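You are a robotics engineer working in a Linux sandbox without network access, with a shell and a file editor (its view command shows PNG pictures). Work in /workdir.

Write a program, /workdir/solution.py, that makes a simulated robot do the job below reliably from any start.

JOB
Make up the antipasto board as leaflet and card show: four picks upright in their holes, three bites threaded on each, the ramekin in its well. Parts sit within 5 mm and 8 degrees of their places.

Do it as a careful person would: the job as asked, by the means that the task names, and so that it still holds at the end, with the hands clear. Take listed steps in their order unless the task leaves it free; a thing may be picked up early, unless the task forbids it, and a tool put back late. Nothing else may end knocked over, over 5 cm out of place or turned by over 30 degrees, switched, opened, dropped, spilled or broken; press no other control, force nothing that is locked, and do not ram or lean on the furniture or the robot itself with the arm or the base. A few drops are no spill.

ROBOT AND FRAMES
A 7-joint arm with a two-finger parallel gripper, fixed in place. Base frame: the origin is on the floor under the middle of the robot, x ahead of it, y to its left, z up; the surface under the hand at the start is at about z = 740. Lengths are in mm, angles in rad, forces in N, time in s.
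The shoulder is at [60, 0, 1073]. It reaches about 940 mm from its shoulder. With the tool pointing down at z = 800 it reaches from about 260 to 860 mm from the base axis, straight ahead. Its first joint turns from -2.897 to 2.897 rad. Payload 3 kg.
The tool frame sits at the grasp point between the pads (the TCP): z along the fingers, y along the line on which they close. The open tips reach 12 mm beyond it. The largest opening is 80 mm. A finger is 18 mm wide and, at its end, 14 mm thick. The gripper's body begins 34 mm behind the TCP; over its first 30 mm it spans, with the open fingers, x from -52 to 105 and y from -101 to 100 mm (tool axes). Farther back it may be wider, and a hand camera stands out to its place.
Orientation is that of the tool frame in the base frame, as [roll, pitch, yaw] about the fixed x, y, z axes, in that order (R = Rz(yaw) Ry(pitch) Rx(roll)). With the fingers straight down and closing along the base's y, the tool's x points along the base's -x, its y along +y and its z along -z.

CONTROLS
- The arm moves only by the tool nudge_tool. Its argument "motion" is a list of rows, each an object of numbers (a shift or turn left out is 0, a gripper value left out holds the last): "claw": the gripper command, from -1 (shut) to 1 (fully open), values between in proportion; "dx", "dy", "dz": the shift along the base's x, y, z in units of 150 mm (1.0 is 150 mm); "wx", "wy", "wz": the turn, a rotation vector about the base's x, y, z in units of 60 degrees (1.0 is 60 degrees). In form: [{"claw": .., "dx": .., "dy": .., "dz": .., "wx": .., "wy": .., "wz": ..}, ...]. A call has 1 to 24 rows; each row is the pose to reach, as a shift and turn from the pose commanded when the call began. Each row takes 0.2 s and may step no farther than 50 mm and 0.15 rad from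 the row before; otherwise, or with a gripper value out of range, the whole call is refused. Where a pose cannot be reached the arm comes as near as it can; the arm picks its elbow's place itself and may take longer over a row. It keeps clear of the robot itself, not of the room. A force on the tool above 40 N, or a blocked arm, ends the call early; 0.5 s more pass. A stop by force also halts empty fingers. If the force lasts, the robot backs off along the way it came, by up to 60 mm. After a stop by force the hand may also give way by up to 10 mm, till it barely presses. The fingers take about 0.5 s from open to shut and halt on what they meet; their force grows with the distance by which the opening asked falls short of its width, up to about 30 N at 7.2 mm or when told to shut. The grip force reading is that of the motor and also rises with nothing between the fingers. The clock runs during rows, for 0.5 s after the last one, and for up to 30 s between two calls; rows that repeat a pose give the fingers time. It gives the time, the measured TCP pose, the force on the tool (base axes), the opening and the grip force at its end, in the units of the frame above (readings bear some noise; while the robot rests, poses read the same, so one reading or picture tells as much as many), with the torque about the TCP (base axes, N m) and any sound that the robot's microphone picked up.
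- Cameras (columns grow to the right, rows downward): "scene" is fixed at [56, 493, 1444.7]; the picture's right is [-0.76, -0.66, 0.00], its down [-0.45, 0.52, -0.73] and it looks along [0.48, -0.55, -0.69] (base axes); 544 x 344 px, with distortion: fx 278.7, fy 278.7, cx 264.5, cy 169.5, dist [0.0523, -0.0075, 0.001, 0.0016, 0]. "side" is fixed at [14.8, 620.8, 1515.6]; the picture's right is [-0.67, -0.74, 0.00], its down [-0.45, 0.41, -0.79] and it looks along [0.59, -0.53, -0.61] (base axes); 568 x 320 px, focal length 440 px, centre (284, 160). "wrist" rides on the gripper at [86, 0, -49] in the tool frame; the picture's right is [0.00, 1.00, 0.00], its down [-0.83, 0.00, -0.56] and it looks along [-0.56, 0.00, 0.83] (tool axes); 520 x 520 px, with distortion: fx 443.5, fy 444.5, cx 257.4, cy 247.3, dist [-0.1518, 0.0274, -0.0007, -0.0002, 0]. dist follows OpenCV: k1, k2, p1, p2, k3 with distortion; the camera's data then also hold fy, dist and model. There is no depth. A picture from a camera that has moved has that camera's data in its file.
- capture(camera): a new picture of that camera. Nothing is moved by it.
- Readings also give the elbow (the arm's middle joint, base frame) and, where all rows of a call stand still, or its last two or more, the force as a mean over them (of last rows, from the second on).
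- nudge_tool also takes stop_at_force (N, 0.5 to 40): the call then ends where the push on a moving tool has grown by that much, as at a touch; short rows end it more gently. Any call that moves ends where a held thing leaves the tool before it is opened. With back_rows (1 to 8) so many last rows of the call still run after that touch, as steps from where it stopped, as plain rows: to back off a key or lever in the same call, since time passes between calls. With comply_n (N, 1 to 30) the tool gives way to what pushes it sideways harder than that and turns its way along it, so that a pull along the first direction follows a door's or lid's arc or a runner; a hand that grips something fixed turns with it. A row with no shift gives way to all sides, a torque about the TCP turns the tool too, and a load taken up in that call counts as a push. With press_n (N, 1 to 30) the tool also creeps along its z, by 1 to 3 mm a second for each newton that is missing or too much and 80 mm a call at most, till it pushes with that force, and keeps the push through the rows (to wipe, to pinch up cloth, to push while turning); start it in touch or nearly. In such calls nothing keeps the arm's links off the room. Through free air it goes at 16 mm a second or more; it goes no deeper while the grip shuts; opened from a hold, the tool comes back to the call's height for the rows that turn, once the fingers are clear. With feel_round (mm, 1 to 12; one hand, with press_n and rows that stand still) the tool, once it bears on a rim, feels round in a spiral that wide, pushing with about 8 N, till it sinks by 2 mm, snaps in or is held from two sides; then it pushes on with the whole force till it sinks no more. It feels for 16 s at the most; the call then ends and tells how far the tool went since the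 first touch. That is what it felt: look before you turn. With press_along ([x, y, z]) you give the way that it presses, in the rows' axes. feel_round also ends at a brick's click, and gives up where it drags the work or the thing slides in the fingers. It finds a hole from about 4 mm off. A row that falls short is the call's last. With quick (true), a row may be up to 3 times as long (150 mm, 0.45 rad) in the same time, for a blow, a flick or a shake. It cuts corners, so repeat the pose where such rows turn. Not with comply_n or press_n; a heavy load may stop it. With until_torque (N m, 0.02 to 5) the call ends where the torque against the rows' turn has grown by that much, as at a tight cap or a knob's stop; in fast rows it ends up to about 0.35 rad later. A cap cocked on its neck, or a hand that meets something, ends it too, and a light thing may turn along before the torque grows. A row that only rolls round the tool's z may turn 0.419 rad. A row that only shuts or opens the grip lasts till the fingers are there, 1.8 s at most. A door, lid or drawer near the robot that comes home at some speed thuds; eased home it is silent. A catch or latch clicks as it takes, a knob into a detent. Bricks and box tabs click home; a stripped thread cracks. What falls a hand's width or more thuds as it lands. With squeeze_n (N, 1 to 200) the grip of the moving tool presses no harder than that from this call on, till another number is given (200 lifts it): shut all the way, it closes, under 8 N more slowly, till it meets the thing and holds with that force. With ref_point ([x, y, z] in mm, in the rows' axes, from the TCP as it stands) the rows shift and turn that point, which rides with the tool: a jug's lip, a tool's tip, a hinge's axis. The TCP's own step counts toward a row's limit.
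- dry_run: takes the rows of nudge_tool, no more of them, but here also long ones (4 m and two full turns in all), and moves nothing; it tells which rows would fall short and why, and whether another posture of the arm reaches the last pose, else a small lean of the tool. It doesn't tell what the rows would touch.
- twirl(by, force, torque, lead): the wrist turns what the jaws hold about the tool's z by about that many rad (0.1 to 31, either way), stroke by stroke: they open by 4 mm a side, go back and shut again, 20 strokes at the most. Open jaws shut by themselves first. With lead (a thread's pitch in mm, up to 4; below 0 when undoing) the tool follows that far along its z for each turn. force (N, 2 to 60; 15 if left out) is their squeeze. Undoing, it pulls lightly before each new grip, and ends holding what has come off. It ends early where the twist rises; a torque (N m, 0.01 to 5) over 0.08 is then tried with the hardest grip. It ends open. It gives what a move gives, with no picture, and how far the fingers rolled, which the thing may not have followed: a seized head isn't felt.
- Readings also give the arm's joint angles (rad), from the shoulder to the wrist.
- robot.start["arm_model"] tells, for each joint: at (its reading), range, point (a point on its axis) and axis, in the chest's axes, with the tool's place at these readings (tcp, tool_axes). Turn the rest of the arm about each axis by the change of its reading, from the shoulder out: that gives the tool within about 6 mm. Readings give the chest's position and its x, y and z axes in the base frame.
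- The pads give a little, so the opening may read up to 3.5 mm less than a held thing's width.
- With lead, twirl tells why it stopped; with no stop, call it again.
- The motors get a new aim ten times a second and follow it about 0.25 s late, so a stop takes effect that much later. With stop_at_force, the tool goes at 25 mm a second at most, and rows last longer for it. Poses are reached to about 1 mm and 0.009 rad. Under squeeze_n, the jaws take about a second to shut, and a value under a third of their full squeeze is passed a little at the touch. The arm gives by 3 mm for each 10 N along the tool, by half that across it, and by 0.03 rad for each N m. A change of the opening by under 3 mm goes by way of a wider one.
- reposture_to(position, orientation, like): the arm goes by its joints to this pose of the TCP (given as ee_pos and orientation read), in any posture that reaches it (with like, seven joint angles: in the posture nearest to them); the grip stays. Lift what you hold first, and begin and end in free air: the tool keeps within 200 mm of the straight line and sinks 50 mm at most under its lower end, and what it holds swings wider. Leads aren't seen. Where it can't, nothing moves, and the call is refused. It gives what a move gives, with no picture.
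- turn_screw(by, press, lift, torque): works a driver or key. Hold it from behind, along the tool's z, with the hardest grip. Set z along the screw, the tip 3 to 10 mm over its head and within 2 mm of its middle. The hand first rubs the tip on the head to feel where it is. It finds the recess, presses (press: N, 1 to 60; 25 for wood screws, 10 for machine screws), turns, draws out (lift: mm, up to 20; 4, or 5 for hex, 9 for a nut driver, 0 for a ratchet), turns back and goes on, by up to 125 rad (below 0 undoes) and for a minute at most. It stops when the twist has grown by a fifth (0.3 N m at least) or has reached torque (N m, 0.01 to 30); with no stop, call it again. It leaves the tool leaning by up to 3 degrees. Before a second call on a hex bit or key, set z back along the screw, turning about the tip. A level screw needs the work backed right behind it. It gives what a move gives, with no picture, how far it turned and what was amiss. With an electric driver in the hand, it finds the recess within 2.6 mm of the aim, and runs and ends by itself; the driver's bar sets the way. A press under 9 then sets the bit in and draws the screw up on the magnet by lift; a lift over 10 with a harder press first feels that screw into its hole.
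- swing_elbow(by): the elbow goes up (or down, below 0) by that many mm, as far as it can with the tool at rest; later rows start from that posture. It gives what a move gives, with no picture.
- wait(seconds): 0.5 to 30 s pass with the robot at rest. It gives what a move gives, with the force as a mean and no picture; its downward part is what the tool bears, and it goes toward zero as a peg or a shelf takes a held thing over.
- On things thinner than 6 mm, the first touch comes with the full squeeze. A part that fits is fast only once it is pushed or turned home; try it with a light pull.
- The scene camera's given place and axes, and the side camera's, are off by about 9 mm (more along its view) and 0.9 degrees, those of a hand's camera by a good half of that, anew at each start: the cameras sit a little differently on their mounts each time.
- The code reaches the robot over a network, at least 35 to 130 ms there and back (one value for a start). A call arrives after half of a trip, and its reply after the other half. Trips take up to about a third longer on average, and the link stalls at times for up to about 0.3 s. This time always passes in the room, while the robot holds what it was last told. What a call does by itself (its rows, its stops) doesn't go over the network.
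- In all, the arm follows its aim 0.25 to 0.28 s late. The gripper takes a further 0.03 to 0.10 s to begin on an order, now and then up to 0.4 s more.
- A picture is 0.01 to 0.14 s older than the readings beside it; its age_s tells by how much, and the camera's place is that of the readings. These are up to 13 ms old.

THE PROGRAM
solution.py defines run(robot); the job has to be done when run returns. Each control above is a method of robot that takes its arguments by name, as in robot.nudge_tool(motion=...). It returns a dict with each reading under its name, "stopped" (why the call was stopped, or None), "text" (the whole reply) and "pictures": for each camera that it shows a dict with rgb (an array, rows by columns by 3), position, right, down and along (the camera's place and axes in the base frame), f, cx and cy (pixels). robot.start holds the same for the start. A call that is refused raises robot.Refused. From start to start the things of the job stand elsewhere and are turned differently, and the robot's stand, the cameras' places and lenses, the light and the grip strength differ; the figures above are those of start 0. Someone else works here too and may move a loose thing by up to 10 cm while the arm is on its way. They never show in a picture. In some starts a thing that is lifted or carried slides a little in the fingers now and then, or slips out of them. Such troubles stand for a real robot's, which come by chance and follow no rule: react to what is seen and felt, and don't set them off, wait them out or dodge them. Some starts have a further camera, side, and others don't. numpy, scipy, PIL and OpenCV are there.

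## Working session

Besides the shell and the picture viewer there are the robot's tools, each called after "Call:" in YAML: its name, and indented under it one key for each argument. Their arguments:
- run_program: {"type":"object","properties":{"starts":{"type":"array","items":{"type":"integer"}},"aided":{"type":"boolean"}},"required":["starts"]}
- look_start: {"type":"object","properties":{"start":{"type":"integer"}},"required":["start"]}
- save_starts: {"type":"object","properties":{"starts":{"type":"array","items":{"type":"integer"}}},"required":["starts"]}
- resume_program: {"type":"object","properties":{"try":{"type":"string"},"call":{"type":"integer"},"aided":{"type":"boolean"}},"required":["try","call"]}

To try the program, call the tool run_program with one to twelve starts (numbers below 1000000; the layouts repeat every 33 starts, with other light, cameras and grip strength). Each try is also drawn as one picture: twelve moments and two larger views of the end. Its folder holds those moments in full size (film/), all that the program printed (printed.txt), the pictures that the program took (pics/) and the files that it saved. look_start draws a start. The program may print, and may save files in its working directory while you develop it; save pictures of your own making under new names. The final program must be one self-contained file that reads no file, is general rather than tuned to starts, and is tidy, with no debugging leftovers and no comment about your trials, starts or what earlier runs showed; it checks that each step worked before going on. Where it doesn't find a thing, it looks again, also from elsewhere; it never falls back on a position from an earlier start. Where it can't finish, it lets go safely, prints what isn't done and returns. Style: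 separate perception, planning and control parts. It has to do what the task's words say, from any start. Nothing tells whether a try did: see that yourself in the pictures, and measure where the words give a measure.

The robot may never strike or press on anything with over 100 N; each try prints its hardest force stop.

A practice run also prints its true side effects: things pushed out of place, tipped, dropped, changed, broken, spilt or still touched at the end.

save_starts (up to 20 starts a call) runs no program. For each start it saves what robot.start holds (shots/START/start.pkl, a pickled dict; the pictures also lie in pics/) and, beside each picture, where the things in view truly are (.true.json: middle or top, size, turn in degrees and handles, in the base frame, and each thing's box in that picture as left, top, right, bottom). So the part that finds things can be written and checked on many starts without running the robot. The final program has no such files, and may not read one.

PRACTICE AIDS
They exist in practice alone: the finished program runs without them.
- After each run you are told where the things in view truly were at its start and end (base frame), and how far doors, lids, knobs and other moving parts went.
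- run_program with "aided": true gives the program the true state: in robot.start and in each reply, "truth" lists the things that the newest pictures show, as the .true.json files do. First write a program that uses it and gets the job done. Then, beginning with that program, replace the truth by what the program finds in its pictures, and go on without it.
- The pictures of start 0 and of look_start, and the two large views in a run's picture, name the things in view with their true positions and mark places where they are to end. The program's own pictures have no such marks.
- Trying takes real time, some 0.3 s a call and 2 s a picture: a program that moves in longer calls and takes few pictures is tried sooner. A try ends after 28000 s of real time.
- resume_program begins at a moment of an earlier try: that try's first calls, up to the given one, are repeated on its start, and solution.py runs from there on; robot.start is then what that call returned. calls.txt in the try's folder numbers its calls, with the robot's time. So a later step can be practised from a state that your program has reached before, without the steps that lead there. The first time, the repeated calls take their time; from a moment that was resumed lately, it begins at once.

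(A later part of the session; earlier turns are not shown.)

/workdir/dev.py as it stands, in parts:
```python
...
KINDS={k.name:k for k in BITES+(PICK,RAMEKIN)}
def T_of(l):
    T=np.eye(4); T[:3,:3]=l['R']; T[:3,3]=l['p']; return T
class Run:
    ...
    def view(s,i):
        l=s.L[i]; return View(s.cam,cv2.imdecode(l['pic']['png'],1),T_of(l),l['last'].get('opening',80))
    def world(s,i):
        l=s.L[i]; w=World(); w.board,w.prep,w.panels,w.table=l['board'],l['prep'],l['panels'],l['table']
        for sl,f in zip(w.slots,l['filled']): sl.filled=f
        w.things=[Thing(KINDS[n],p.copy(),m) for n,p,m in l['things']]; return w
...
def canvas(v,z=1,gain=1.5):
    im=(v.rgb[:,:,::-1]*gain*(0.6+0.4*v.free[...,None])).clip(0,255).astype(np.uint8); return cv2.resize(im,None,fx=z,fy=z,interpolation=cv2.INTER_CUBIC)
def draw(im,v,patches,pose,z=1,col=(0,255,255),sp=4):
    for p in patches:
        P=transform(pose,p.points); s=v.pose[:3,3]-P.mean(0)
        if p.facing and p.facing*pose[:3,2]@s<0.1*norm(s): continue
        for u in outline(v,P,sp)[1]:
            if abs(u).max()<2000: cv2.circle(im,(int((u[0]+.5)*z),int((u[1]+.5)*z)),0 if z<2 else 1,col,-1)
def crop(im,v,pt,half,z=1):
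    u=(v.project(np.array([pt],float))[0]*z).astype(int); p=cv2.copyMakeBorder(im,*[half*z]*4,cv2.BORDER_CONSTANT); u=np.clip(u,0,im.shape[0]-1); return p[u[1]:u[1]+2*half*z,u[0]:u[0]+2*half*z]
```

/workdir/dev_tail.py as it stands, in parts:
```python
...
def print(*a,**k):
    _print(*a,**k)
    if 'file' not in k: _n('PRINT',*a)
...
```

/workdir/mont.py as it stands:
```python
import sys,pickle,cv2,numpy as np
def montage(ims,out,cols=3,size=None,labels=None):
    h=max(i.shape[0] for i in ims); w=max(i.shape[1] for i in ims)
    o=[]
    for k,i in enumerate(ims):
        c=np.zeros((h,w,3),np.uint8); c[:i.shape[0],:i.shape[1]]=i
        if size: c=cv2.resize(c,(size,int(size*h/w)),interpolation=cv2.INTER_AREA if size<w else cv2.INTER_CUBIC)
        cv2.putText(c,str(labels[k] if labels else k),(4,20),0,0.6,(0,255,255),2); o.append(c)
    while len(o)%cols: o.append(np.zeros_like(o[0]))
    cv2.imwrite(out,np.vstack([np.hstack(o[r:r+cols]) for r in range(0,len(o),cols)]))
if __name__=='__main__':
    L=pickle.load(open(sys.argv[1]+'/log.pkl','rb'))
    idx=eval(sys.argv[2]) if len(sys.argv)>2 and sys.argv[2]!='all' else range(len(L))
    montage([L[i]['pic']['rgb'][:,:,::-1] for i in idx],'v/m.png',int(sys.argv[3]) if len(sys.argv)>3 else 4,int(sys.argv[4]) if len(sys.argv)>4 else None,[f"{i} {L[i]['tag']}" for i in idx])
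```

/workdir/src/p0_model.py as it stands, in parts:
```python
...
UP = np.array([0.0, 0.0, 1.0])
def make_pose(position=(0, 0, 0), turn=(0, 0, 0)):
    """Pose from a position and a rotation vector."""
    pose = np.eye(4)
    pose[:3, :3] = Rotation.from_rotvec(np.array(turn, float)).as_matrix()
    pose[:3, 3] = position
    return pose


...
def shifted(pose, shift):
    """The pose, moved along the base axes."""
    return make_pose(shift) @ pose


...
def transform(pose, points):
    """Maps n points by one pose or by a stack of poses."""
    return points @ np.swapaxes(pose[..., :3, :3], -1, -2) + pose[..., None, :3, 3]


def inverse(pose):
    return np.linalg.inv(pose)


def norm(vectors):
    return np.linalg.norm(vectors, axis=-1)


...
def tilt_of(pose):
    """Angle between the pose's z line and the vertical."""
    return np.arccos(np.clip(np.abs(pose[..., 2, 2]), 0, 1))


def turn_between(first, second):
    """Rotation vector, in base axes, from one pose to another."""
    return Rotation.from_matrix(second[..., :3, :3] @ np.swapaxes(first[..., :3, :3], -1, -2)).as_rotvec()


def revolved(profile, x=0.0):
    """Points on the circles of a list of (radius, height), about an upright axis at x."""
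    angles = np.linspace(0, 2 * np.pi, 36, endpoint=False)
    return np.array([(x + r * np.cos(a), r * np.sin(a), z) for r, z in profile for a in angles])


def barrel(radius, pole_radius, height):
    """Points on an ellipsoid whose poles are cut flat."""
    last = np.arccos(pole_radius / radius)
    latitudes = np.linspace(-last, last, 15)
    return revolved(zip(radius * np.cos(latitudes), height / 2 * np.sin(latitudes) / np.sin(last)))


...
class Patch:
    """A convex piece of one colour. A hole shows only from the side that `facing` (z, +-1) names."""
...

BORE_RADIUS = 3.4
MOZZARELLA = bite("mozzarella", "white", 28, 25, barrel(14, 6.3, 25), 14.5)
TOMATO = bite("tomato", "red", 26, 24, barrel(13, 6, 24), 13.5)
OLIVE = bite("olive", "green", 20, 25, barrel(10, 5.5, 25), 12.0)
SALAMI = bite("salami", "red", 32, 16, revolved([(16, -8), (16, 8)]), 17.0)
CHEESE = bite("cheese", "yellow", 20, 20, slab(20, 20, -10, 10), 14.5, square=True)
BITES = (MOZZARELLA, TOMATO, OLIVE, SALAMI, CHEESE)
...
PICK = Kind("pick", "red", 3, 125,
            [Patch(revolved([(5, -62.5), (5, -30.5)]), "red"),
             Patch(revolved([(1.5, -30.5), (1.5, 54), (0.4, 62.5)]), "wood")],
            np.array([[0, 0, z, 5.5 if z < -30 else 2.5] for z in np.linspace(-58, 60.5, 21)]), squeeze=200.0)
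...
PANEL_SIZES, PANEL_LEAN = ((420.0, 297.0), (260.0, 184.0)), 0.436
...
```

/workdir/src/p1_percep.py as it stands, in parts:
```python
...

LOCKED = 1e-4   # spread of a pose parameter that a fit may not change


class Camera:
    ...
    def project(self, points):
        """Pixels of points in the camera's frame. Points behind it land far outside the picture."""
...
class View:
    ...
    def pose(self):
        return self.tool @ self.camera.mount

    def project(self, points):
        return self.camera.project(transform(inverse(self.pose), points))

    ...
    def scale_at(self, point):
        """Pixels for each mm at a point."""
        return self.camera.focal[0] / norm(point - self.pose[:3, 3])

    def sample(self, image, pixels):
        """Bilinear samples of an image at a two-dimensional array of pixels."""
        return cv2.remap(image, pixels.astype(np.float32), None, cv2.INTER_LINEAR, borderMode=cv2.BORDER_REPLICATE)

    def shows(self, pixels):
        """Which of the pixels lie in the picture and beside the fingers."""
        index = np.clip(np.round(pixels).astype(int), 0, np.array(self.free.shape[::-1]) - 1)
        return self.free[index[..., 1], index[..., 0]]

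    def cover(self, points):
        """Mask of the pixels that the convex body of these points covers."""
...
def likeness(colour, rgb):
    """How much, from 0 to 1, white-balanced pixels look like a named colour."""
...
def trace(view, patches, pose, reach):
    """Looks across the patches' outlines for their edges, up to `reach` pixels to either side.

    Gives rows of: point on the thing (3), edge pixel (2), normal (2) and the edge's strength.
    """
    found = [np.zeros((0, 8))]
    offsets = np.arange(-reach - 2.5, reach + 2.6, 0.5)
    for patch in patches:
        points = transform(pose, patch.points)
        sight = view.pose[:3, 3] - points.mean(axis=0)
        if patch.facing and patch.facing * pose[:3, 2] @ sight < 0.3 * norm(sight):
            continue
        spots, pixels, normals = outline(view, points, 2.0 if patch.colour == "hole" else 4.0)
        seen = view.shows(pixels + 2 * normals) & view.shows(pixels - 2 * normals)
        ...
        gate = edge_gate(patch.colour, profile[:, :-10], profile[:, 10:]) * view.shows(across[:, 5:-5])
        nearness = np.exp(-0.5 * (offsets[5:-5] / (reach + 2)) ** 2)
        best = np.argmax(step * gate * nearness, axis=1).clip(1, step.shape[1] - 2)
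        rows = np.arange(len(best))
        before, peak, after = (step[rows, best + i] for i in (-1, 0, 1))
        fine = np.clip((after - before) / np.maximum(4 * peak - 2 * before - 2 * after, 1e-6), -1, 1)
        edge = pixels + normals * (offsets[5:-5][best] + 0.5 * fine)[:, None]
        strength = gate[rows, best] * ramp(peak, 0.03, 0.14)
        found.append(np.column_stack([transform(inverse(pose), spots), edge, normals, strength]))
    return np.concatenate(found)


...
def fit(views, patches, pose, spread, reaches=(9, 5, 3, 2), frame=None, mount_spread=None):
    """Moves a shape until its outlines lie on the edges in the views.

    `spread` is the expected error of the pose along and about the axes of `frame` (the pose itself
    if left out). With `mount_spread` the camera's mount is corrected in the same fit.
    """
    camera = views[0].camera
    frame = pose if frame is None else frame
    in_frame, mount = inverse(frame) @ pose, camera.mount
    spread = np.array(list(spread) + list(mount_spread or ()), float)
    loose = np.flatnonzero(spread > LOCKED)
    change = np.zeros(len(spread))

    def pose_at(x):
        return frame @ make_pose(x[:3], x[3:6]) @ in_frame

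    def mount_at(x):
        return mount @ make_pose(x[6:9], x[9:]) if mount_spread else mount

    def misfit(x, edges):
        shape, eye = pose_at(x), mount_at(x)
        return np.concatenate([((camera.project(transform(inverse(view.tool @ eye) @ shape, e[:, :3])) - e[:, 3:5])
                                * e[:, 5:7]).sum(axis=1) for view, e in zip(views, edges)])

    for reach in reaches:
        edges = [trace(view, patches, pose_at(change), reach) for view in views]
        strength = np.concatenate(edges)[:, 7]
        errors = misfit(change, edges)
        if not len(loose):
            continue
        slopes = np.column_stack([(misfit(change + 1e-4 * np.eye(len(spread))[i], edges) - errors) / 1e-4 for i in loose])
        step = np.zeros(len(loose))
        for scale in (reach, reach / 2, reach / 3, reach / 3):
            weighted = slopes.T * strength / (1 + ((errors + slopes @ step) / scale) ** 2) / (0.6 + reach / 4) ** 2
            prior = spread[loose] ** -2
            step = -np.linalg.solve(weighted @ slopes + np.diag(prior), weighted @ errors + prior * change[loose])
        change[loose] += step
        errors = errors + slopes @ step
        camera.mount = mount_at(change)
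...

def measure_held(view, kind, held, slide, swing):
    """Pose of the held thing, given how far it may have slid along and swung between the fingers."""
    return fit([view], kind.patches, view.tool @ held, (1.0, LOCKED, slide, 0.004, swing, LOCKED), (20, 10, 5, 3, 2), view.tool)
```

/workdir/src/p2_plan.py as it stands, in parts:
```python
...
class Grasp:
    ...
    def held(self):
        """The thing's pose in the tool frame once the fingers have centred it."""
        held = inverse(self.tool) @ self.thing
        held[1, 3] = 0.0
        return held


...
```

View /workdir/v/m.png

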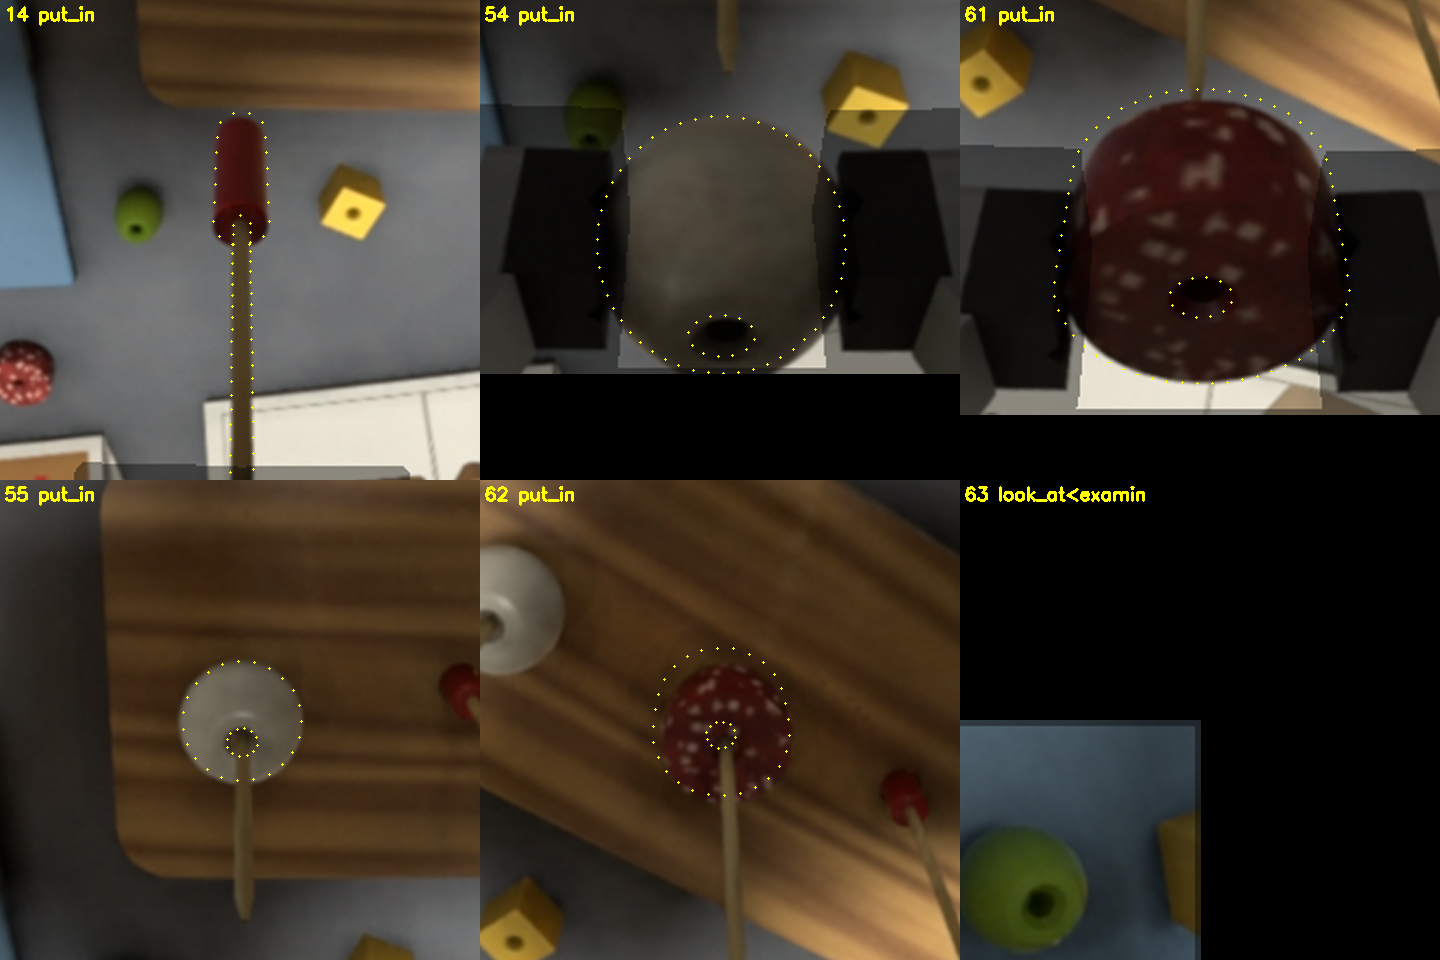

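```bash
cd /workdir; cat > t5.py <<'EOF'
from dev import *
import json,collections
c=collections.defaultdict(collections.Counter)
for f in glob.glob('shots/*/pics/*scene.true.json'):
    d=json.load(open(f)); d=d if isinstance(d,list) else d.get('things')
    for t in d:
        c[t['name']][tuple(t['size'])]+=1
for k,v in c.items(): print(k,v.most_common(8))
EOF
python3 t5.py; grep -E "squeeze" runs/010_*/trace.txt | sed -E 's/.*squeeze_n.: ([0-9.]+).* op ([0-9.]+) .*/\1 \2/' | tr '\n' ';'
```

```text
antipasto board [((320.0, 119.0, 32.0), 40)]
cocktail pick [((10.0, 10.0, 125.0), 155)]
olive ramekin [((52.0, 52.0, 34.0), 40)]
mozzarella ball [((28.0, 27.0, 25.0), 80)]
cherry tomato [((26.0, 25.0, 24.0), 80)]
green olive [((20.0, 19.0, 25.0), 122)]
salami chunk [((32.0, 30.0, 16.0), 80)]
cheese cube [((20.0, 20.0, 20.0), 42)]
prep board [((235.0, 190.0, 10.0), 1)]
200.0 2.1;200.0 2.2;200.0 2.4;200.0 2.3;15.0 26.7;15.0 30.8;15.0 30.5;15.0 27.6;200.0 2.8;200.0 2.2;200.0 2.1;200.0 2.3;15.0 26.8;15.0 31.0;15.0 27.3;15.0 31.1;
```

```bash
cd /workdir; cat > t6.py <<'EOF'
from dev import *
# zoomed looks at salami / tomato / olive / cheese from the logged close views
ims=[];lab=[]
r=Run('010_start14')
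for name in ('salami','tomato','olive','mozz'):
    c=[]
    for i,l in enumerate(r.L):
        if not l['truth'] or l['load']: continue
        eye=(T_of(l)@r.cam.mount); 
        for t in l['truth']:
            if name in t['name'] and 'ram' not in t['name'] and t['centre'][2]<780:
                loc=transform(inverse(eye),np.array([t['centre']],float)); u=r.cam.project(loc)[0]
                if 60<u[0]<460 and 50<u[1]<400: c.append((norm(loc[0])-150*(1-abs((np.array(t['centre'])-eye[:3,3])[2])/norm(loc[0])),i,t))
    c.sort(key=lambda a:a[0])
    for _,i,t in c[:3]:
        v=r.view(i); im=canvas(v,3,1.4); k=[k for k in BITES if name in k.name][0]
        draw(im,v,k.patches,make_pose(t['centre']),3,sp=10); ims.append(crop(im,v,t['centre'],60,3)); lab.append(f"{i} {t['tilt']}")
montage(ims,'v/m.png',4,None,lab)
EOF
python3 t6.py
```

```text
(no output)
```

View /workdir/v/m.png

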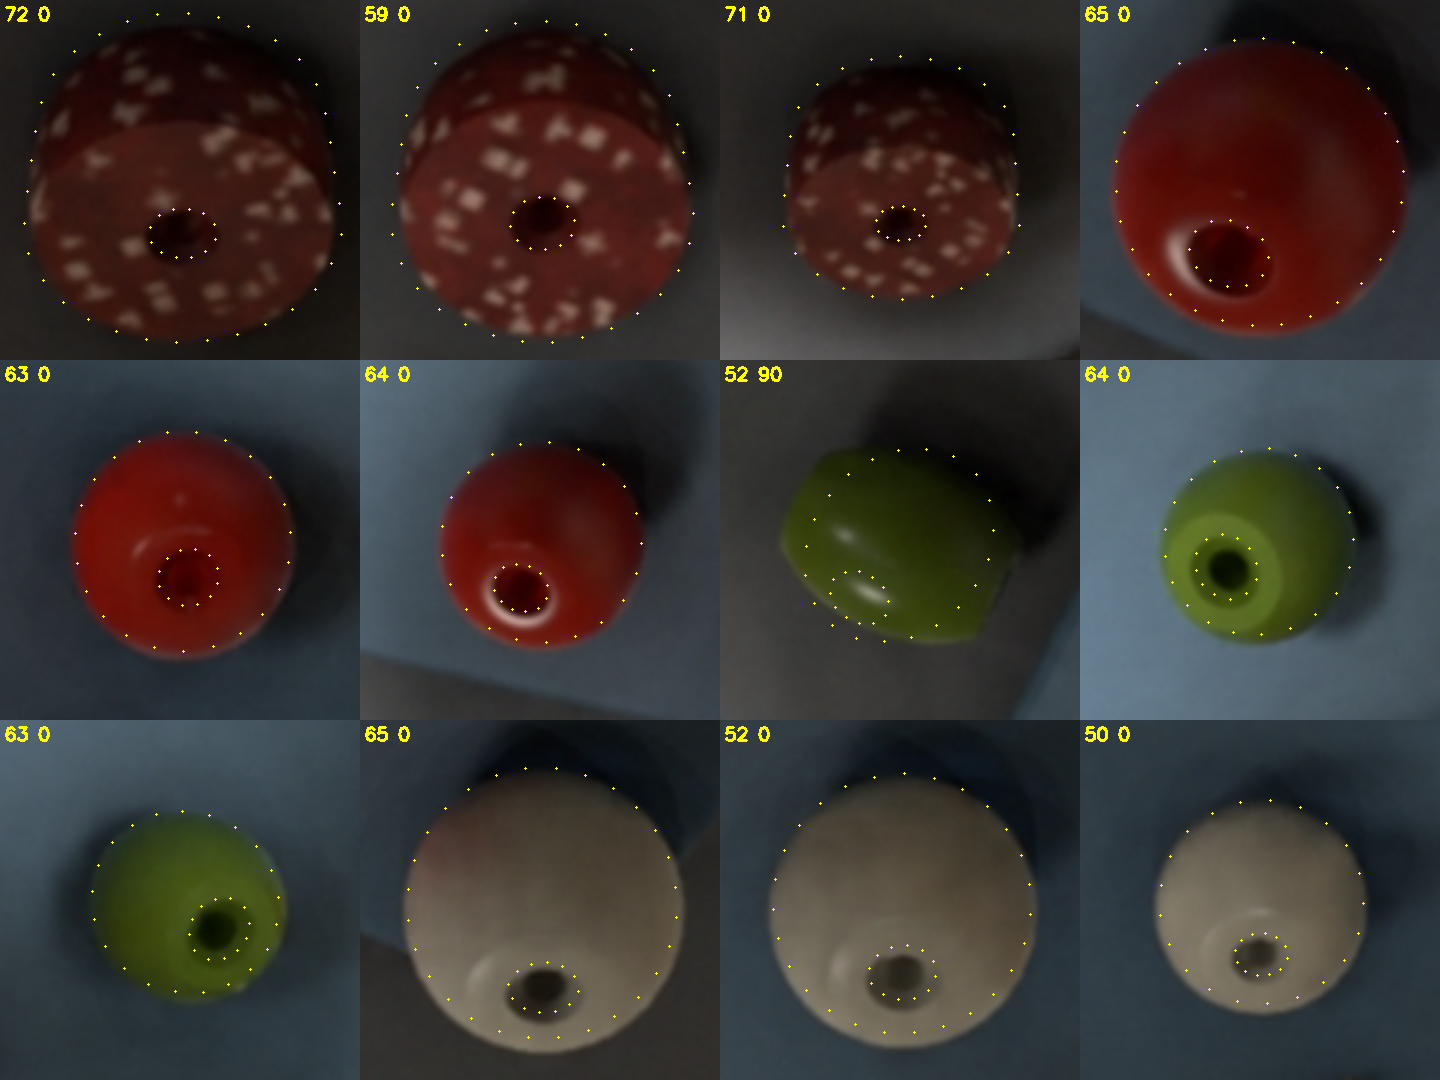

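```bash
cd /workdir; python3 - <<'EOF'
import re
p='src/p1_percep.py'; s=open(p).read()
s=s.replace("""    Gives rows of: point on the thing (3), edge pixel (2), normal (2) and the edge's strength.
    \"\"\"
    found = [np.zeros((0, 8))]""","""    Gives rows of: point on the thing (3), edge pixel (2), normal (2), strength and 1 for a hole's edge.
    \"\"\"
    found = [np.zeros((0, 9))]""")
s=s.replace("""found.append(np.column_stack([transform(inverse(pose), spots), edge, normals, strength]))""",
"""found.append(np.column_stack([transform(inverse(pose), spots), edge, normals, strength, np.full(len(best), patch.facing != 0)]))""")
s=s.replace("""    if left out). With `mount_spread` the camera's mount is corrected in the same fit.
""","""    if left out). With `mount_spread` the camera's mount is corrected in the same fit. Blur makes
    bodies and holes look a little wider or narrower than they are, so that is fitted too.
""")
s=s.replace("""    spread = np.array(list(spread) + list(mount_spread or ()), float)
""","""    spread = np.array([*spread, *(mount_spread or ()), EDGE_SPREAD, 2 * EDGE_SPREAD], float)
""")
s=s.replace("make_pose(x[6:9], x[9:]) if","make_pose(x[6:9], x[9:12]) if")
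s=s.replace("""                                * e[:, 5:7]).sum(axis=1) for view, e in zip(views, edges)])""","""                                * e[:, 5:7]).sum(axis=1) + np.where(e[:, 8], x[-1], x[-2]) for view, e in zip(views, edges)])""")
s=s.replace("""        if not len(loose):
            continue
""","")
s=s.replace("""LOCKED = 1e-4   # spread of a pose parameter that a fit may not change
""","""LOCKED = 1e-4       # spread of a pose parameter that a fit may not change
EDGE_SPREAD = 0.35  # pixels by which an outline may seem shifted outward or inward
""")
open(p,'w').write(s)
EOF
cat > t7.py <<'EOF'
from dev import *
import dev
from scipy.optimize import minimize
runs=[Run(a) for a in sys.argv[2:]]
def prof(R,rp,H,n):
    t=np.sin(np.linspace(-np.pi/2,np.pi/2,21)); return list(zip(R*np.sqrt(1-(1-(rp/R)**2)*np.abs(t)**n),H/2*t))
for name in sys.argv[1].split(','):
    k=[k for k in BITES if name in k.name][0]; inst={}
    for ri,r in enumerate(runs):
        for i,l in enumerate(r.L):
            if not l['truth'] or l['load']: continue
            eye=(T_of(l)@r.cam.mount)
            for t in l['truth']:
                if name in t['name'] and 'ram' not in t['name'] and t['centre'][2]<780 and t['tilt']<2:
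                    loc=transform(inverse(eye),np.array([t['centre']],float)); u=r.cam.project(loc)[0]
                    if 50<u[0]<470 and 50<u[1]<400 and norm(loc[0])<260: inst.setdefault((ri,tuple(t['centre'][:2]),t['foot_top_z'][0]),[]).append(i)
    inst=[([runs[ri].view(i) for i in idx[:5]],make_pose((*c,round(z/10)*10+k.height/2))) for (ri,c,z),idx in inst.items() if len(idx)>1][:8]
    print(name,[len(v) for v,_ in inst])
    dev.EDGE_SPREAD=0.1
    def score(x,show=False):
        P=[Patch(revolved(prof(x[0],x[1],k.height,x[2])),k.colour),Patch(revolved([(x[3],k.height/2-x[4])]),'hole',1)]
        F=[fit(v,P,p,(.5,.5,.2,LOCKED,LOCKED,LOCKED),(4,3)) for v,p in inst]
        if show: print(np.array(x),[(round(f.share,2),np.round((f.pose-p)[:3,3],1).tolist()) for f,(v,p) in zip(F,inst)])
        return -np.mean([f.share for f in F])
    x=np.array([k.width/2,{'salami':15,'mozz':7.5,'tomato':7,'olive':6}[name],2,3,0]); st=np.array([.2,.5,.3,.4,.5]); b=score(x,1)
    for it in range(5):
        for j in range(5):
            for s in (1,-1):
                y=x.copy(); y[j]+=s*st[j]; c=score(y)
                if c<b: b,x=c,y; break
        if it in(2,3): st/=2
    score(x,1)
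EOF
time python3 t7.py salami,mozz,tomato,olive 010_start14 010_start0
```

```text
salami [3, 3, 3, 3]
[16. 15.  2.  3.  0.] [(0.7, [-0.1, 0.3, 0.4]), (0.75, [0.1, 0.1, 0.4]), (0.7, [-0.2, 0.1, 0.0]), (0.72, [0.3, -0.1, 0.1])]
[15.8  14.88  1.55  3.7  -0.12] [(0.84, [-0.2, 0.5, 0.6]), (0.84, [0.0, 0.1, 0.5]), (0.81, [-0.2, 0.1, 0.1]), (0.84, [0.3, -0.1, 0.2])]
mozz [3, 3, 3, 3]
[14.   7.5  2.   3.   0. ] [(0.77, [0.3, -0.3, 0.5]), (0.68, [0.2, -0.2, 0.5]), (0.71, [-0.1, -0.1, 0.1]), (0.71, [-0.3, 0.1, 0.1])]
[14.45  7.38  2.    3.7   0.  ] [(0.89, [0.3, -0.3, 0.5]), (0.85, [0.2, -0.1, 0.6]), (0.91, [0.0, 0.2, -0.0]), (0.86, [-0.0, 0.2, -0.1])]
tomato [4, 2, 3, 2]
[13.  7.  2.  3.  0.] [(0.65, [0.3, -0.3, 0.3]), (0.83, [0.4, 0.1, 0.1]), (0.74, [-0.2, -0.1, 0.1]), (0.72, [0.1, -0.5, -0.0])]
[13.3   6.12  2.08  3.6  -0.12] [(0.76, [0.3, -0.1, 0.5]), (0.88, [0.5, 0.2, 0.2]), (0.84, [-0.0, -0.2, 0.1]), (0.87, [0.2, -0.5, 0.0])]
olive [4, 3]
[10.  6.  2.  3.  0.] [(0.63, [-0.0, -0.3, 0.2]), (0.59, [0.2, -0.2, 0.1])]
[10.2   5.75  2.6   3.8  -0.25] [(0.75, [0.3, -0.2, 0.4]), (0.77, [0.4, 0.0, 0.1])]
real	0m13.792s
user	0m12.808s
sys	0m1.162s
```

```bash
cd /workdir; python3 - <<'EOF'
p='src/p0_model.py'; s=open(p).read()
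s=s.replace("BORE_RADIUS = 3.4","BORE_RADIUS = 3.7")
s=s.replace("barrel(14, 6.3, 25)","barrel(14.4, 7.4, 25)").replace("barrel(13, 6, 24)","barrel(13.3, 6.3, 24)").replace("barrel(10, 5.5, 25)","barrel(10.2, 6.1, 25)")
s=s.replace("revolved([(16, -8), (16, 8)])","barrel(15.8, 14.8, 16)")
open(p,'w').write(s)
p='src/p1_percep.py'; s=open(p).read()
i=s.index("def measure_held")
s=s[:i]+'''def measure_held(view, kind, held, spread):
    """Pose of the held thing, given how far it may have moved sideways, down and about the pads' axis."""
    across, down, swing = spread
    pads = view.tool @ make_pose(turn=(0, np.arctan2(-view.tool[2, 0], -view.tool[2, 2]), 0))
    return fit([view], kind.patches, view.tool @ held, (across, LOCKED, down, 0.004, swing, LOCKED), (20, 10, 5, 3, 2), pads)


def colour_share(view, kind, pose):
    """How much of the place where a thing should be shows its colour; 0 if the view misses that place."""
    inner = view.cover(transform(pose, 0.8 * kind.patches[0].points))
    if np.count_nonzero(inner & view.free) < 0.5 * np.count_nonzero(inner) + 1:
        return 0.0
    smooth = cv2.GaussianBlur(view.rgb, (0, 0), view.scale_at(pose[:3, 3]))
    return float(likeness(kind.colour, smooth[inner & view.free]).mean())
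'''
open(p,'w').write(s)
EOF
cat > t8.py <<'EOF'
from dev import *
for a in sys.argv[1:]:
    r=Run(a); held=None
    for i,l in enumerate(r.L):
        if l['load'] and l['tag'] in('pick_up','put_in'):
            v=r.view(i); k=KINDS[l['load'][0]]
            if l['tag']=='pick_up': held=l['load'][1]; sp=(0.7,0.2,0.004)
            else: sp=(0.3,2.5,0.008)
            f=measure_held(v,k,held,sp); new=inverse(v.tool)@f.pose
            t=min([t for t in l['truth'] if k.name in t['name']],key=lambda t:norm(t['centre']-f.pose[:3,3]))
            print(i,k.name[:5],l['tag'],'prior',held[:3,3].round(1),'new',new[:3,3].round(1),'true',transform(inverse(v.tool),np.array([t['centre']]))[0].round(1),'swing %.1f'%np.degrees(turn_between(held,new)[1]),'%.2f'%f.share); held=new
        elif not l['load'] and 'put_in' in l['tag'] and l['slot'][1]!='pick':
            v=r.view(i); k=KINDS[l['slot'][1]]; pose=l['board']@l['slot'][2]
            f=fit([v],k.patches,pose,(1,1,1,.02,.02,LOCKED),(8,4,2))
            print('      placed',i,k.name,'col %.2f'%colour_share(v,k,pose),'above %.2f'%colour_share(v,k,shifted(pose,30*UP)),(f.pose-pose)[:3,3].round(1),'%.2f'%f.share)
EOF
python3 t8.py 010_start14 010_start0
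```

```text
13 pick pick_up prior [-0.3  0.  44.6] new [-1.   0.1 44.6] true [-0.4 -0.1 44.4] swing -0.1 0.83
14 pick put_in prior [-1.   0.1 44.6] new [-1.6  0.1 45.7] true [-0.4  0.2 45.4] swing -0.7 0.94
29 pick pick_up prior [-0.3  0.  45. ] new [-0.6  0.1 45. ] true [ 0.3  0.1 44.6] swing -0.1 0.75
30 pick put_in prior [-0.6  0.1 45. ] new [-1.1  0.1 45.9] true [-0.   0.1 44.6] swing -0.6 0.91
37 pick pick_up prior [ 0.1  0.  44.9] new [-0.6  0.1 44.9] true [ 0.4  0.2 44.2] swing -0.1 0.80
38 pick put_in prior [-0.6  0.1 44.9] new [-1.1  0.1 45.5] true [ 0.3 -0.3 44.5] swing -0.6 0.89
43 pick pick_up prior [-0.1  0.  45.2] new [-0.5  0.1 45.1] true [-0.1 -0.4 44.8] swing -0.1 0.77
44 pick put_in prior [-0.5  0.1 45.1] new [-0.9  0.1 45.7] true [-0.3 -0.2 44.7] swing -0.5 0.86
53 mozza pick_up prior [0.1 0.  2.3] new [ 0.2 -0.   2.4] true [-0.1  0.   2.8] swing -0.1 0.61
54 mozza put_in prior [ 0.2 -0.   2.4] new [ 0.1 -0.   2.6] true [ 0.  -0.2  3.2] swing -0.1 0.63
      placed 55 mozzarella col 0.93 above 0.42 [ 0.3 -0.2  0.2] 0.89
      placed 56 mozzarella col 0.93 above 0.27 [ 0.  -0.4 -0. ] 0.81
60 salam pick_up prior [0.5 0.  8.2] new [0.3 0.  7.8] true [ 1.6 -0.7  7.6] swing -0.1 0.76
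61 salam put_in prior [0.3 0.  7.8] new [0.7 0.  7.6] true [ 1.6 -0.   7.5] swing 0.0 0.78
      placed 62 salami col 0.86 above 0.49 [1.8 2.5 1.1] 0.53
66 mozza pick_up prior [1.3 0.  3.2] new [ 1.4 -0.   3.4] true [ 0.8 -0.1  4.2] swing -0.1 0.74
67 mozza put_in prior [ 1.4 -0.   3.4] new [ 1.3 -0.   3.5] true [ 1.  -0.4  4.3] swing -0.1 0.56
      placed 68 mozzarella col 0.95 above 0.40 [1.  0.6 0.7] 0.93
      placed 69 mozzarella col 0.98 above 0.29 [0.5 0.4 0.7] 0.75
73 salam pick_up prior [0.3 0.  6.2] new [-0.2  0.   5.8] true [ 0.4 -0.1  6.1] swing -0.1 0.73
74 salam put_in prior [-0.2  0.   5.8] new [0.  0.  5.6] true [ 0.8 -0.5  6.1] swing 0.2 0.74
      placed 75 salami col 0.87 above 0.30 [ 0.4  0.2 -0. ] 0.61
      placed 76 salami col 0.88 above 0.19 [ 0.3  0.1 -0.1] 0.62
12 pick pick_up prior [ 0.2  0.  44.2] new [-0.   0.  44.2] true [ 0.1  0.3 43.9] swing 0.0 0.78
13 pick put_in prior [-0.   0.  44.2] new [-0.2  0.1 44.8] true [-0.2  0.4 44.4] swing -0.2 0.78
18 pick pick_up prior [ 0.4  0.  47.3] new [ 0.   0.1 47.3] true [ 0.1  0.3 46.6] swing -0.0 0.80
19 pick put_in prior [ 0.   0.1 47.3] new [-0.5  0.  48. ] true [ 0.4  0.1 47.7] swing -0.6 0.77
25 pick pick_up prior [ 0.6  0.  42.9] new [ 0.6  0.1 42.9] true [ 0.8 -0.1 43.5] swing 0.1 0.76
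26 pick put_in prior [ 0.6  0.1 42.9] new [ 0.2  0.  43.6] true [ 0.2 -0.1 43.6] swing -0.4 0.88
32 pick pick_up prior [-0.4  0.  45.5] new [-0.7  0.  45.5] true [-0.2  0.6 44.6] swing 0.0 0.73
33 pick put_in prior [-0.7  0.  45.5] new [-1.   0.  45.6] true [-0.5  0.4 44.8] swing -0.2 0.85
38 mozza pick_up prior [-0.7  0.   1.7] new [-0.5 -0.   1.9] true [-1.3  0.2  1.6] swing -0.1 0.75
39 mozza put_in prior [-0.5 -0.   1.9] new [-0.7 -0.   2.1] true [-0.8  0.4  2.2] swing -0.1 0.55
      placed 40 mozzarella col 0.94 above 0.40 [0.9 0.2 0.5] 0.93
      placed 41 mozzarella col 1.00 above 0.87 [0.5 0.1 0.5] 0.85
45 salam pick_up prior [0.3 0.  6.4] new [-1.1  0.   5.8] true [ 0.2 -0.5  5.2] swing -0.1 0.78
46 salam put_in prior [-1.1  0.   5.8] new [-0.7  0.   5.5] true [ 0.2 -0.   4.5] swing 0.2 0.79
      placed 48 salami col 0.13 above 0.28 [ 0.4 -0.1  0.2] 0.02
      placed 49 salami col 0.12 above 0.00 [-0.9 -0.4 -0.6] 0.11
53 salam pick_up prior [0.1 0.  8. ] new [-0.7  0.   7.5] true [ 1.  -0.   6.4] swing -0.1 0.81
54 salam put_in prior [-0.7  0.   7.5] new [-0.6  0.   7.3] true [0.6 0.4 6.3] swing -0.0 0.63
      placed 55 salami col 0.94 above 0.72 [ 1.2 -0.8  0.7] 0.26
59 mozza pick_up prior [-1.3  0.   1.6] new [-1.5 -0.   1.7] true [-2.2  0.2  1.8] swing -0.0 0.70
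60 mozza put_in prior [-1.5 -0.   1.7] new [-1.6 -0.   1.8] true [-2.5 -0.1  1.9] swing -0.1 0.60
      placed 61 mozzarella col 0.97 above 0.34 [0.7 0.4 0.5] 0.92
      placed 62 mozzarella col 0.99 above 0.84 [ 0.5 -0.1  0.5] 0.78
```

```bash
cd /workdir; cat > t9.py <<'EOF'
from dev import *
r=Run('010_start0'); ims=[];lab=[]
for i in (47,48,49,55):
    v=r.view(i); l=r.L[i]; im=canvas(v,2,1.6); k=KINDS[l['slot'][1]]; pose=l['board']@l['slot'][2]
    draw(im,v,k.patches,pose,2,sp=8); ims.append(crop(im,v,pose[:3,3],90,2)); lab.append(f"{i} {l['tag'][:14]}")
    print(i,[ (t['centre'],t['tilt']) for t in l['truth'] if 'sal' in t['name']],pose[:3,3])
for r,i in ((r,13),(r,26),(Run('010_start14'),30),(Run('010_start14'),38)):
    v=r.view(i); l=r.L[i]; im=canvas(v,5,1.6); pose=v.tool@l['load'][1]
    t=min([t for t in l['truth'] if 'pick' in t['name']],key=lambda t:norm(t['centre']-pose[:3,3])); pose=make_pose(t['centre'])
    draw(im,v,PICK.patches,pose,5,sp=3); ims.append(crop(im,v,pose[:3,3]-46*UP,36,5)); lab.append(f"{i}")
montage(ims,'v/m.png',4,None,lab)
EOF
python3 t9.py
```

```text
47 [([692.0, 86.0, 888.0], 41), ([637.0, -348.0, 748.0], 0)] [696.17  85.98 794.  ]
48 [([687.0, 93.0, 880.0], 45), ([637.0, -348.0, 748.0], 0)] [696.17  85.98 794.  ]
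49 [([687.0, 93.0, 880.0], 45), ([637.0, -348.0, 748.0], 0)] [696.17  85.98 794.  ]
55 [([696.0, 86.0, 794.0], 0), ([696.0, 86.0, 810.0], 0)] [696.17  85.98 794.  ]
```

View /workdir/v/m.png

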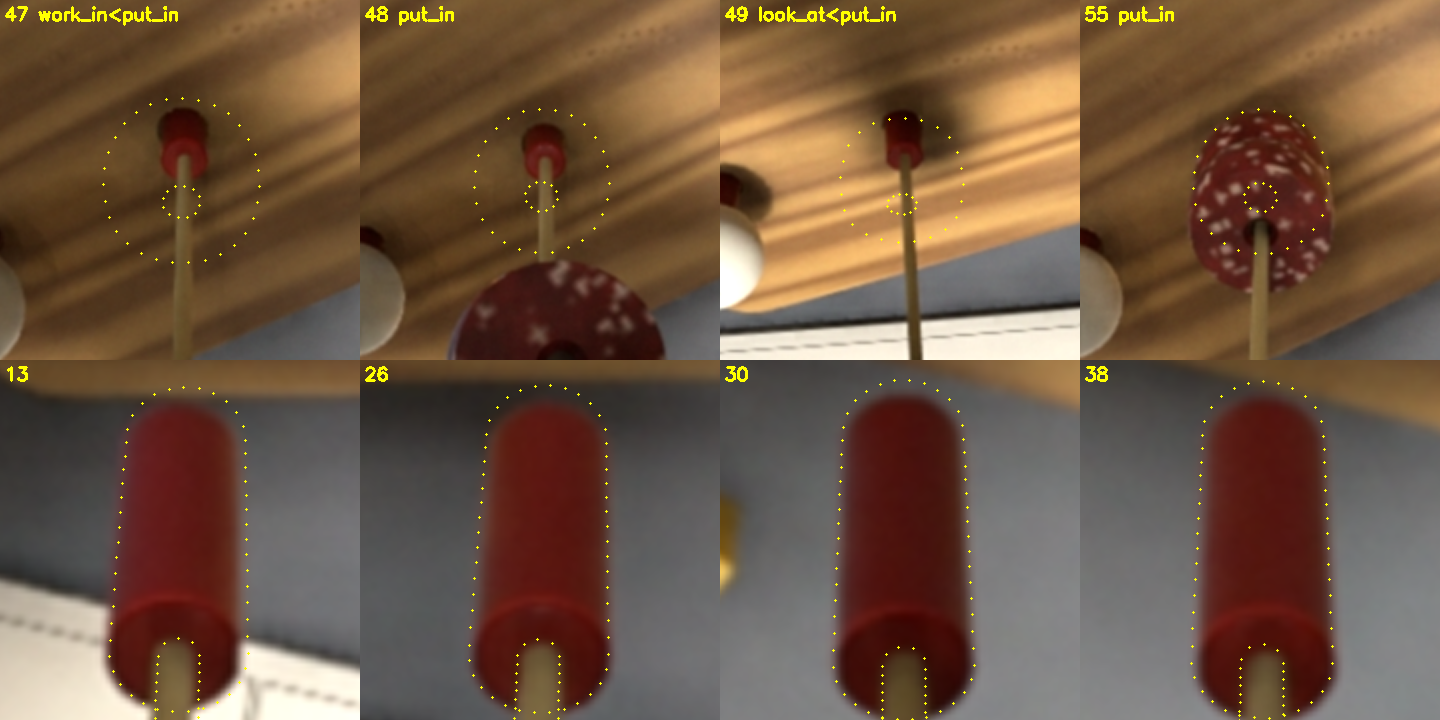

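```bash
cd /workdir; grep -n "pic 45 " runs/010_start0/trace.txt | cut -c1-20; awk '/ pic 45 /{f=1} f{print} / pic 49 /{exit}' runs/010_start0/trace.txt | sed -E 's/ q \[[^]]*\]//' | cut -c1-260; echo; awk '/ pic 61 /{f=1} f{print} / pic 62 /{exit}' runs/010_start14/trace.txt | sed -E 's/ q \[[^]]*\]//' | cut -c1-260
```

```text
172:136 pic 45 pick_
136 pic 45 pick_up TRUE held [ 0.2 -0.5  5.2] tilt 0
    measure_held salami was [0.3 0.  6.4] now [-2.6 -0.   6.7] turn [0.  1.2 0. ] share 0.67/101
137 t259 nudge 7  pick_up [586.7, -205.5, 808.8] op 30.8 F [0.6, -0.4, -0.1] 
138 t264 nudge 24  go<put_in [666.5, 3.5, 911.4] op 30.8 F [-0.4, -0.1, 0.0] 
139 t267 nudge 11  go<put_in [693.1, 87.0, 910.5] op 30.8 F [-0.1, 0.4, 0.1] 
140 pic 46 put_in TRUE held [ 0.2 -0.   4.5] tilt 1
    measure_held salami was [-2.6 -0.   6.7] now [-4.  -0.   7.7] turn [ 0.  -0.9 -0. ] share 0.72/100
    fit check_board d [0.5 0.1 0. ] [686.5 152.3 772. ] tilt 0 share 0.64/509
141 t268 nudge 2  work_in<put_in [693.2, 86.9, 901.6] op 30.8 F [0.0, -0.1, -0.3] 
142 t271 nudge 21 {'stop_at_force': 4.0} work_in<put_in [693.3, 88.2, 891.7] op 30.8 F [0.1, -0.3, 1.5] STOP stopped in row 9: the force on the tool changed by as much as was asked; the commanded pose now lies on the ro
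143 t273 nudge 21 {'stop_at_force': 9.0} work_in<put_in [693.4, 86.4, 886.0] op 30.3 F [0.2, -1.3, 0.6] STOP stopped in row 7: the force on the tool changed by as much as was asked; the commanded pose now lies on the ro
144 t274 nudge 2  work_in<put_in [692.1, 85.9, 891.4] op 30.3 F [-0.1, 0.3, -0.3] 
145 pic 47 work_in<put_in TRUE held [0.1 0.  3.4] tilt 41
    measure_held salami was [-4.  -0.   7.7] now [-4.3 -0.   4.9] turn [-0.  -4.3 -0. ] share 0.26/101
146 t275 nudge 2  work_in<put_in [692.0, 86.4, 902.6] op 30.3 F [0.2, 0.6, -0.1] 
147 t278 nudge 21 {'stop_at_force': 4.0} work_in<put_in [692.8, 87.2, 883.8] op 30.3 F [-0.3, 0.6, 0.7] STOP stopped in row 12: the force on the tool changed by as much as was asked; the commanded pose now lies on the r
148 t280 nudge 16 {'stop_at_force': 9.0} work_in<put_in [692.9, 87.7, 883.7] op 30.3 F [-0.6, -0.2, 1.7] STOP stopped in row 6: the force on the tool changed by as much as was asked; the commanded pose now lies on the ro
149 t281 nudge 2  put_in [692.3, 87.8, 883.3] op 45.3 F [0.4, -0.3, -0.3] 
150 t283 nudge 5  put_in [692.6, 87.8, 924.4] op 45.3 F [0.9, 0.6, -0.2] 
151 pic 48 put_in 
    fit in_place d [-0.4 -3.1  2.9] [695.8  82.8 796.9] tilt 0 share 0.08/81
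152 t285 nudge 5  go<look_at<put_in [631.2, 98.9, 914.1] op 45.3 F [0.5, -0.9, -0.3] 
153 pic 49 look_at<put_in 

217 pic 61 put_in TRUE held [ 1.6 -0.   7.5] tilt 1
    measure_held salami was [-1.8  0.   9.1] now [-3.5  0.  10.2] turn [-0.1 -1.3 -0. ] share 0.66/108
    fit check_board d [0.1 0.3 0. ] [569.4 116.9 772. ] tilt 0 share 0.56/609
218 t355 nudge 2  work_in<put_in [563.0, 49.7, 905.2] op 31.0 F [0.6, -0.2, -0.4] 
219 t357 nudge 21 {'stop_at_force': 4.0} work_in<put_in [563.9, 49.1, 894.0] op 31.0 F [0.2, 0.3, 1.5] STOP stopped in row 7: the force on the tool changed by as much as was asked; the commanded pose now lies on the ro
220 t360 nudge 21 {'stop_at_force': 9.0} work_in<put_in [563.7, 49.0, 888.5] op 30.3 F [-0.1, 0.7, 0.6] STOP stopped in row 8: the force on the tool changed by as much as was asked; the commanded pose now lies on the ro
221 t361 nudge 2  put_in [563.8, 48.9, 888.7] op 45.1 F [0.6, 0.1, -0.4] 
222 t362 nudge 4  put_in [562.0, 49.0, 924.0] op 45.1 F [-0.3, 1.0, 0.0] 
223 pic 62 put_in 
```

```bash
cd /workdir; cat > t10.py <<'EOF'
from dev import *
r=Run('010_start0'); ims=[];lab=[]
for i in (45,46,47,48,49,54):
    v=r.view(i); l=r.L[i]; im=canvas(v,1,1.6); ims.append(im); lab.append(f"{i} {l['tag'][:14]}")
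    print(i,[ (t['centre'],t['tilt']) for t in l['truth'] if 'sal' in t['name'] or 'pick' in t['name']],np.degrees(tilt_of(v.tool)).round(1))
montage(ims,'v/m.png',3,440,lab)
EOF
python3 t10.py
```

```text
45 [([679.0, 200.0, 816.0], 0), ([688.0, 143.0, 816.0], 0), ([696.0, 86.0, 816.0], 0), ([705.0, 29.0, 816.0], 0), ([586.0, -206.0, 758.0], 0), ([637.0, -348.0, 748.0], 0)] 0.1
46 [([679.0, 200.0, 816.0], 0), ([688.0, 143.0, 816.0], 0), ([696.0, 86.0, 816.0], 0), ([705.0, 29.0, 816.0], 0), ([693.0, 87.0, 906.0], 1), ([637.0, -348.0, 748.0], 0)] 1.0
47 [([679.0, 200.0, 816.0], 0), ([688.0, 143.0, 816.0], 0), ([696.0, 86.0, 816.0], 0), ([705.0, 29.0, 816.0], 0), ([692.0, 86.0, 888.0], 41), ([637.0, -348.0, 748.0], 0)] 0.2
48 [([679.0, 200.0, 816.0], 0), ([688.0, 143.0, 816.0], 0), ([693.0, 88.0, 817.0], 4), ([705.0, 29.0, 816.0], 0), ([687.0, 93.0, 880.0], 45), ([637.0, -348.0, 748.0], 0)] 0.2
49 [([679.0, 200.0, 816.0], 0), ([688.0, 143.0, 816.0], 0), ([693.0, 88.0, 817.0], 4), ([705.0, 29.0, 816.0], 0), ([687.0, 93.0, 880.0], 45), ([637.0, -348.0, 748.0], 0)] 11.6
54 [([679.0, 200.0, 816.0], 0), ([688.0, 143.0, 816.0], 0), ([693.0, 88.0, 817.0], 4), ([705.0, 29.0, 816.0], 0), ([687.0, 93.0, 880.0], 45), ([693.0, 87.0, 906.0], 1)] 1.2
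```

View /workdir/v/m.png

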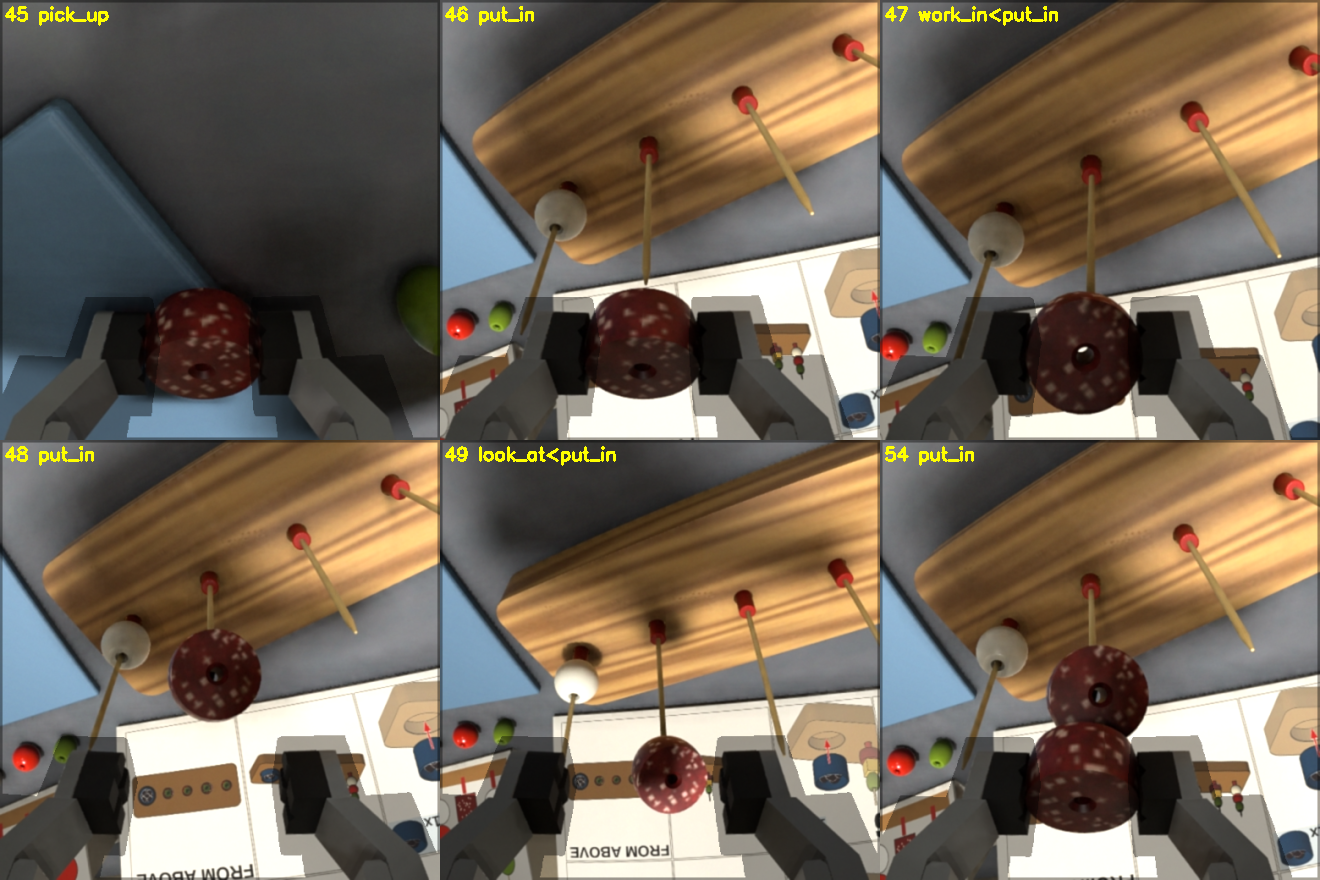

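```bash
cd /workdir; cat > t11.py <<'EOF'
from dev import *
r=Run('010_start14'); w=r.world(20); ims=[]
for pose,(W,L) in w.panels:
    ys,ss=np.meshgrid(np.linspace(W/2,-W/2,int(W*2.2)),np.linspace(L,0,int(L*2.2)))
    P=transform(pose,np.dstack([ss*np.sin(PANEL_LEAN),ys,ss*np.cos(PANEL_LEAN)]))
    best=np.zeros(ys.shape); out=np.zeros(ys.shape+(3,),np.float32)
    for i in range(0,len(r.L)):
        v=r.view(i); u=v.project(P); d=norm(P-v.pose[:3,3]); nrm=pose[:3,:3]@[-np.cos(PANEL_LEAN),0,np.sin(PANEL_LEAN)]
        q=v.shows(u)*(u[...,1]<370)*np.maximum((v.pose[:3,3]-P)@nrm/d,0)/d
        m=q>best; 
        if m.any(): out[m]=v.sample(v.rgb,u)[m]; best[m]=q[m]
    ims.append(out[...,::-1].clip(0,255).astype(np.uint8))
montage(ims,'v/m.png',2)
EOF
python3 t11.py; ls v | head -40
```

```text
a.png
ims.pkl
m.png
m0.png
m2.png
scene_0.png
scene_1.png
scene_2.png
side_0.png
side_1.png
side_2.png
side_3.png
side_4.png
side_5.png
side_6.png
```

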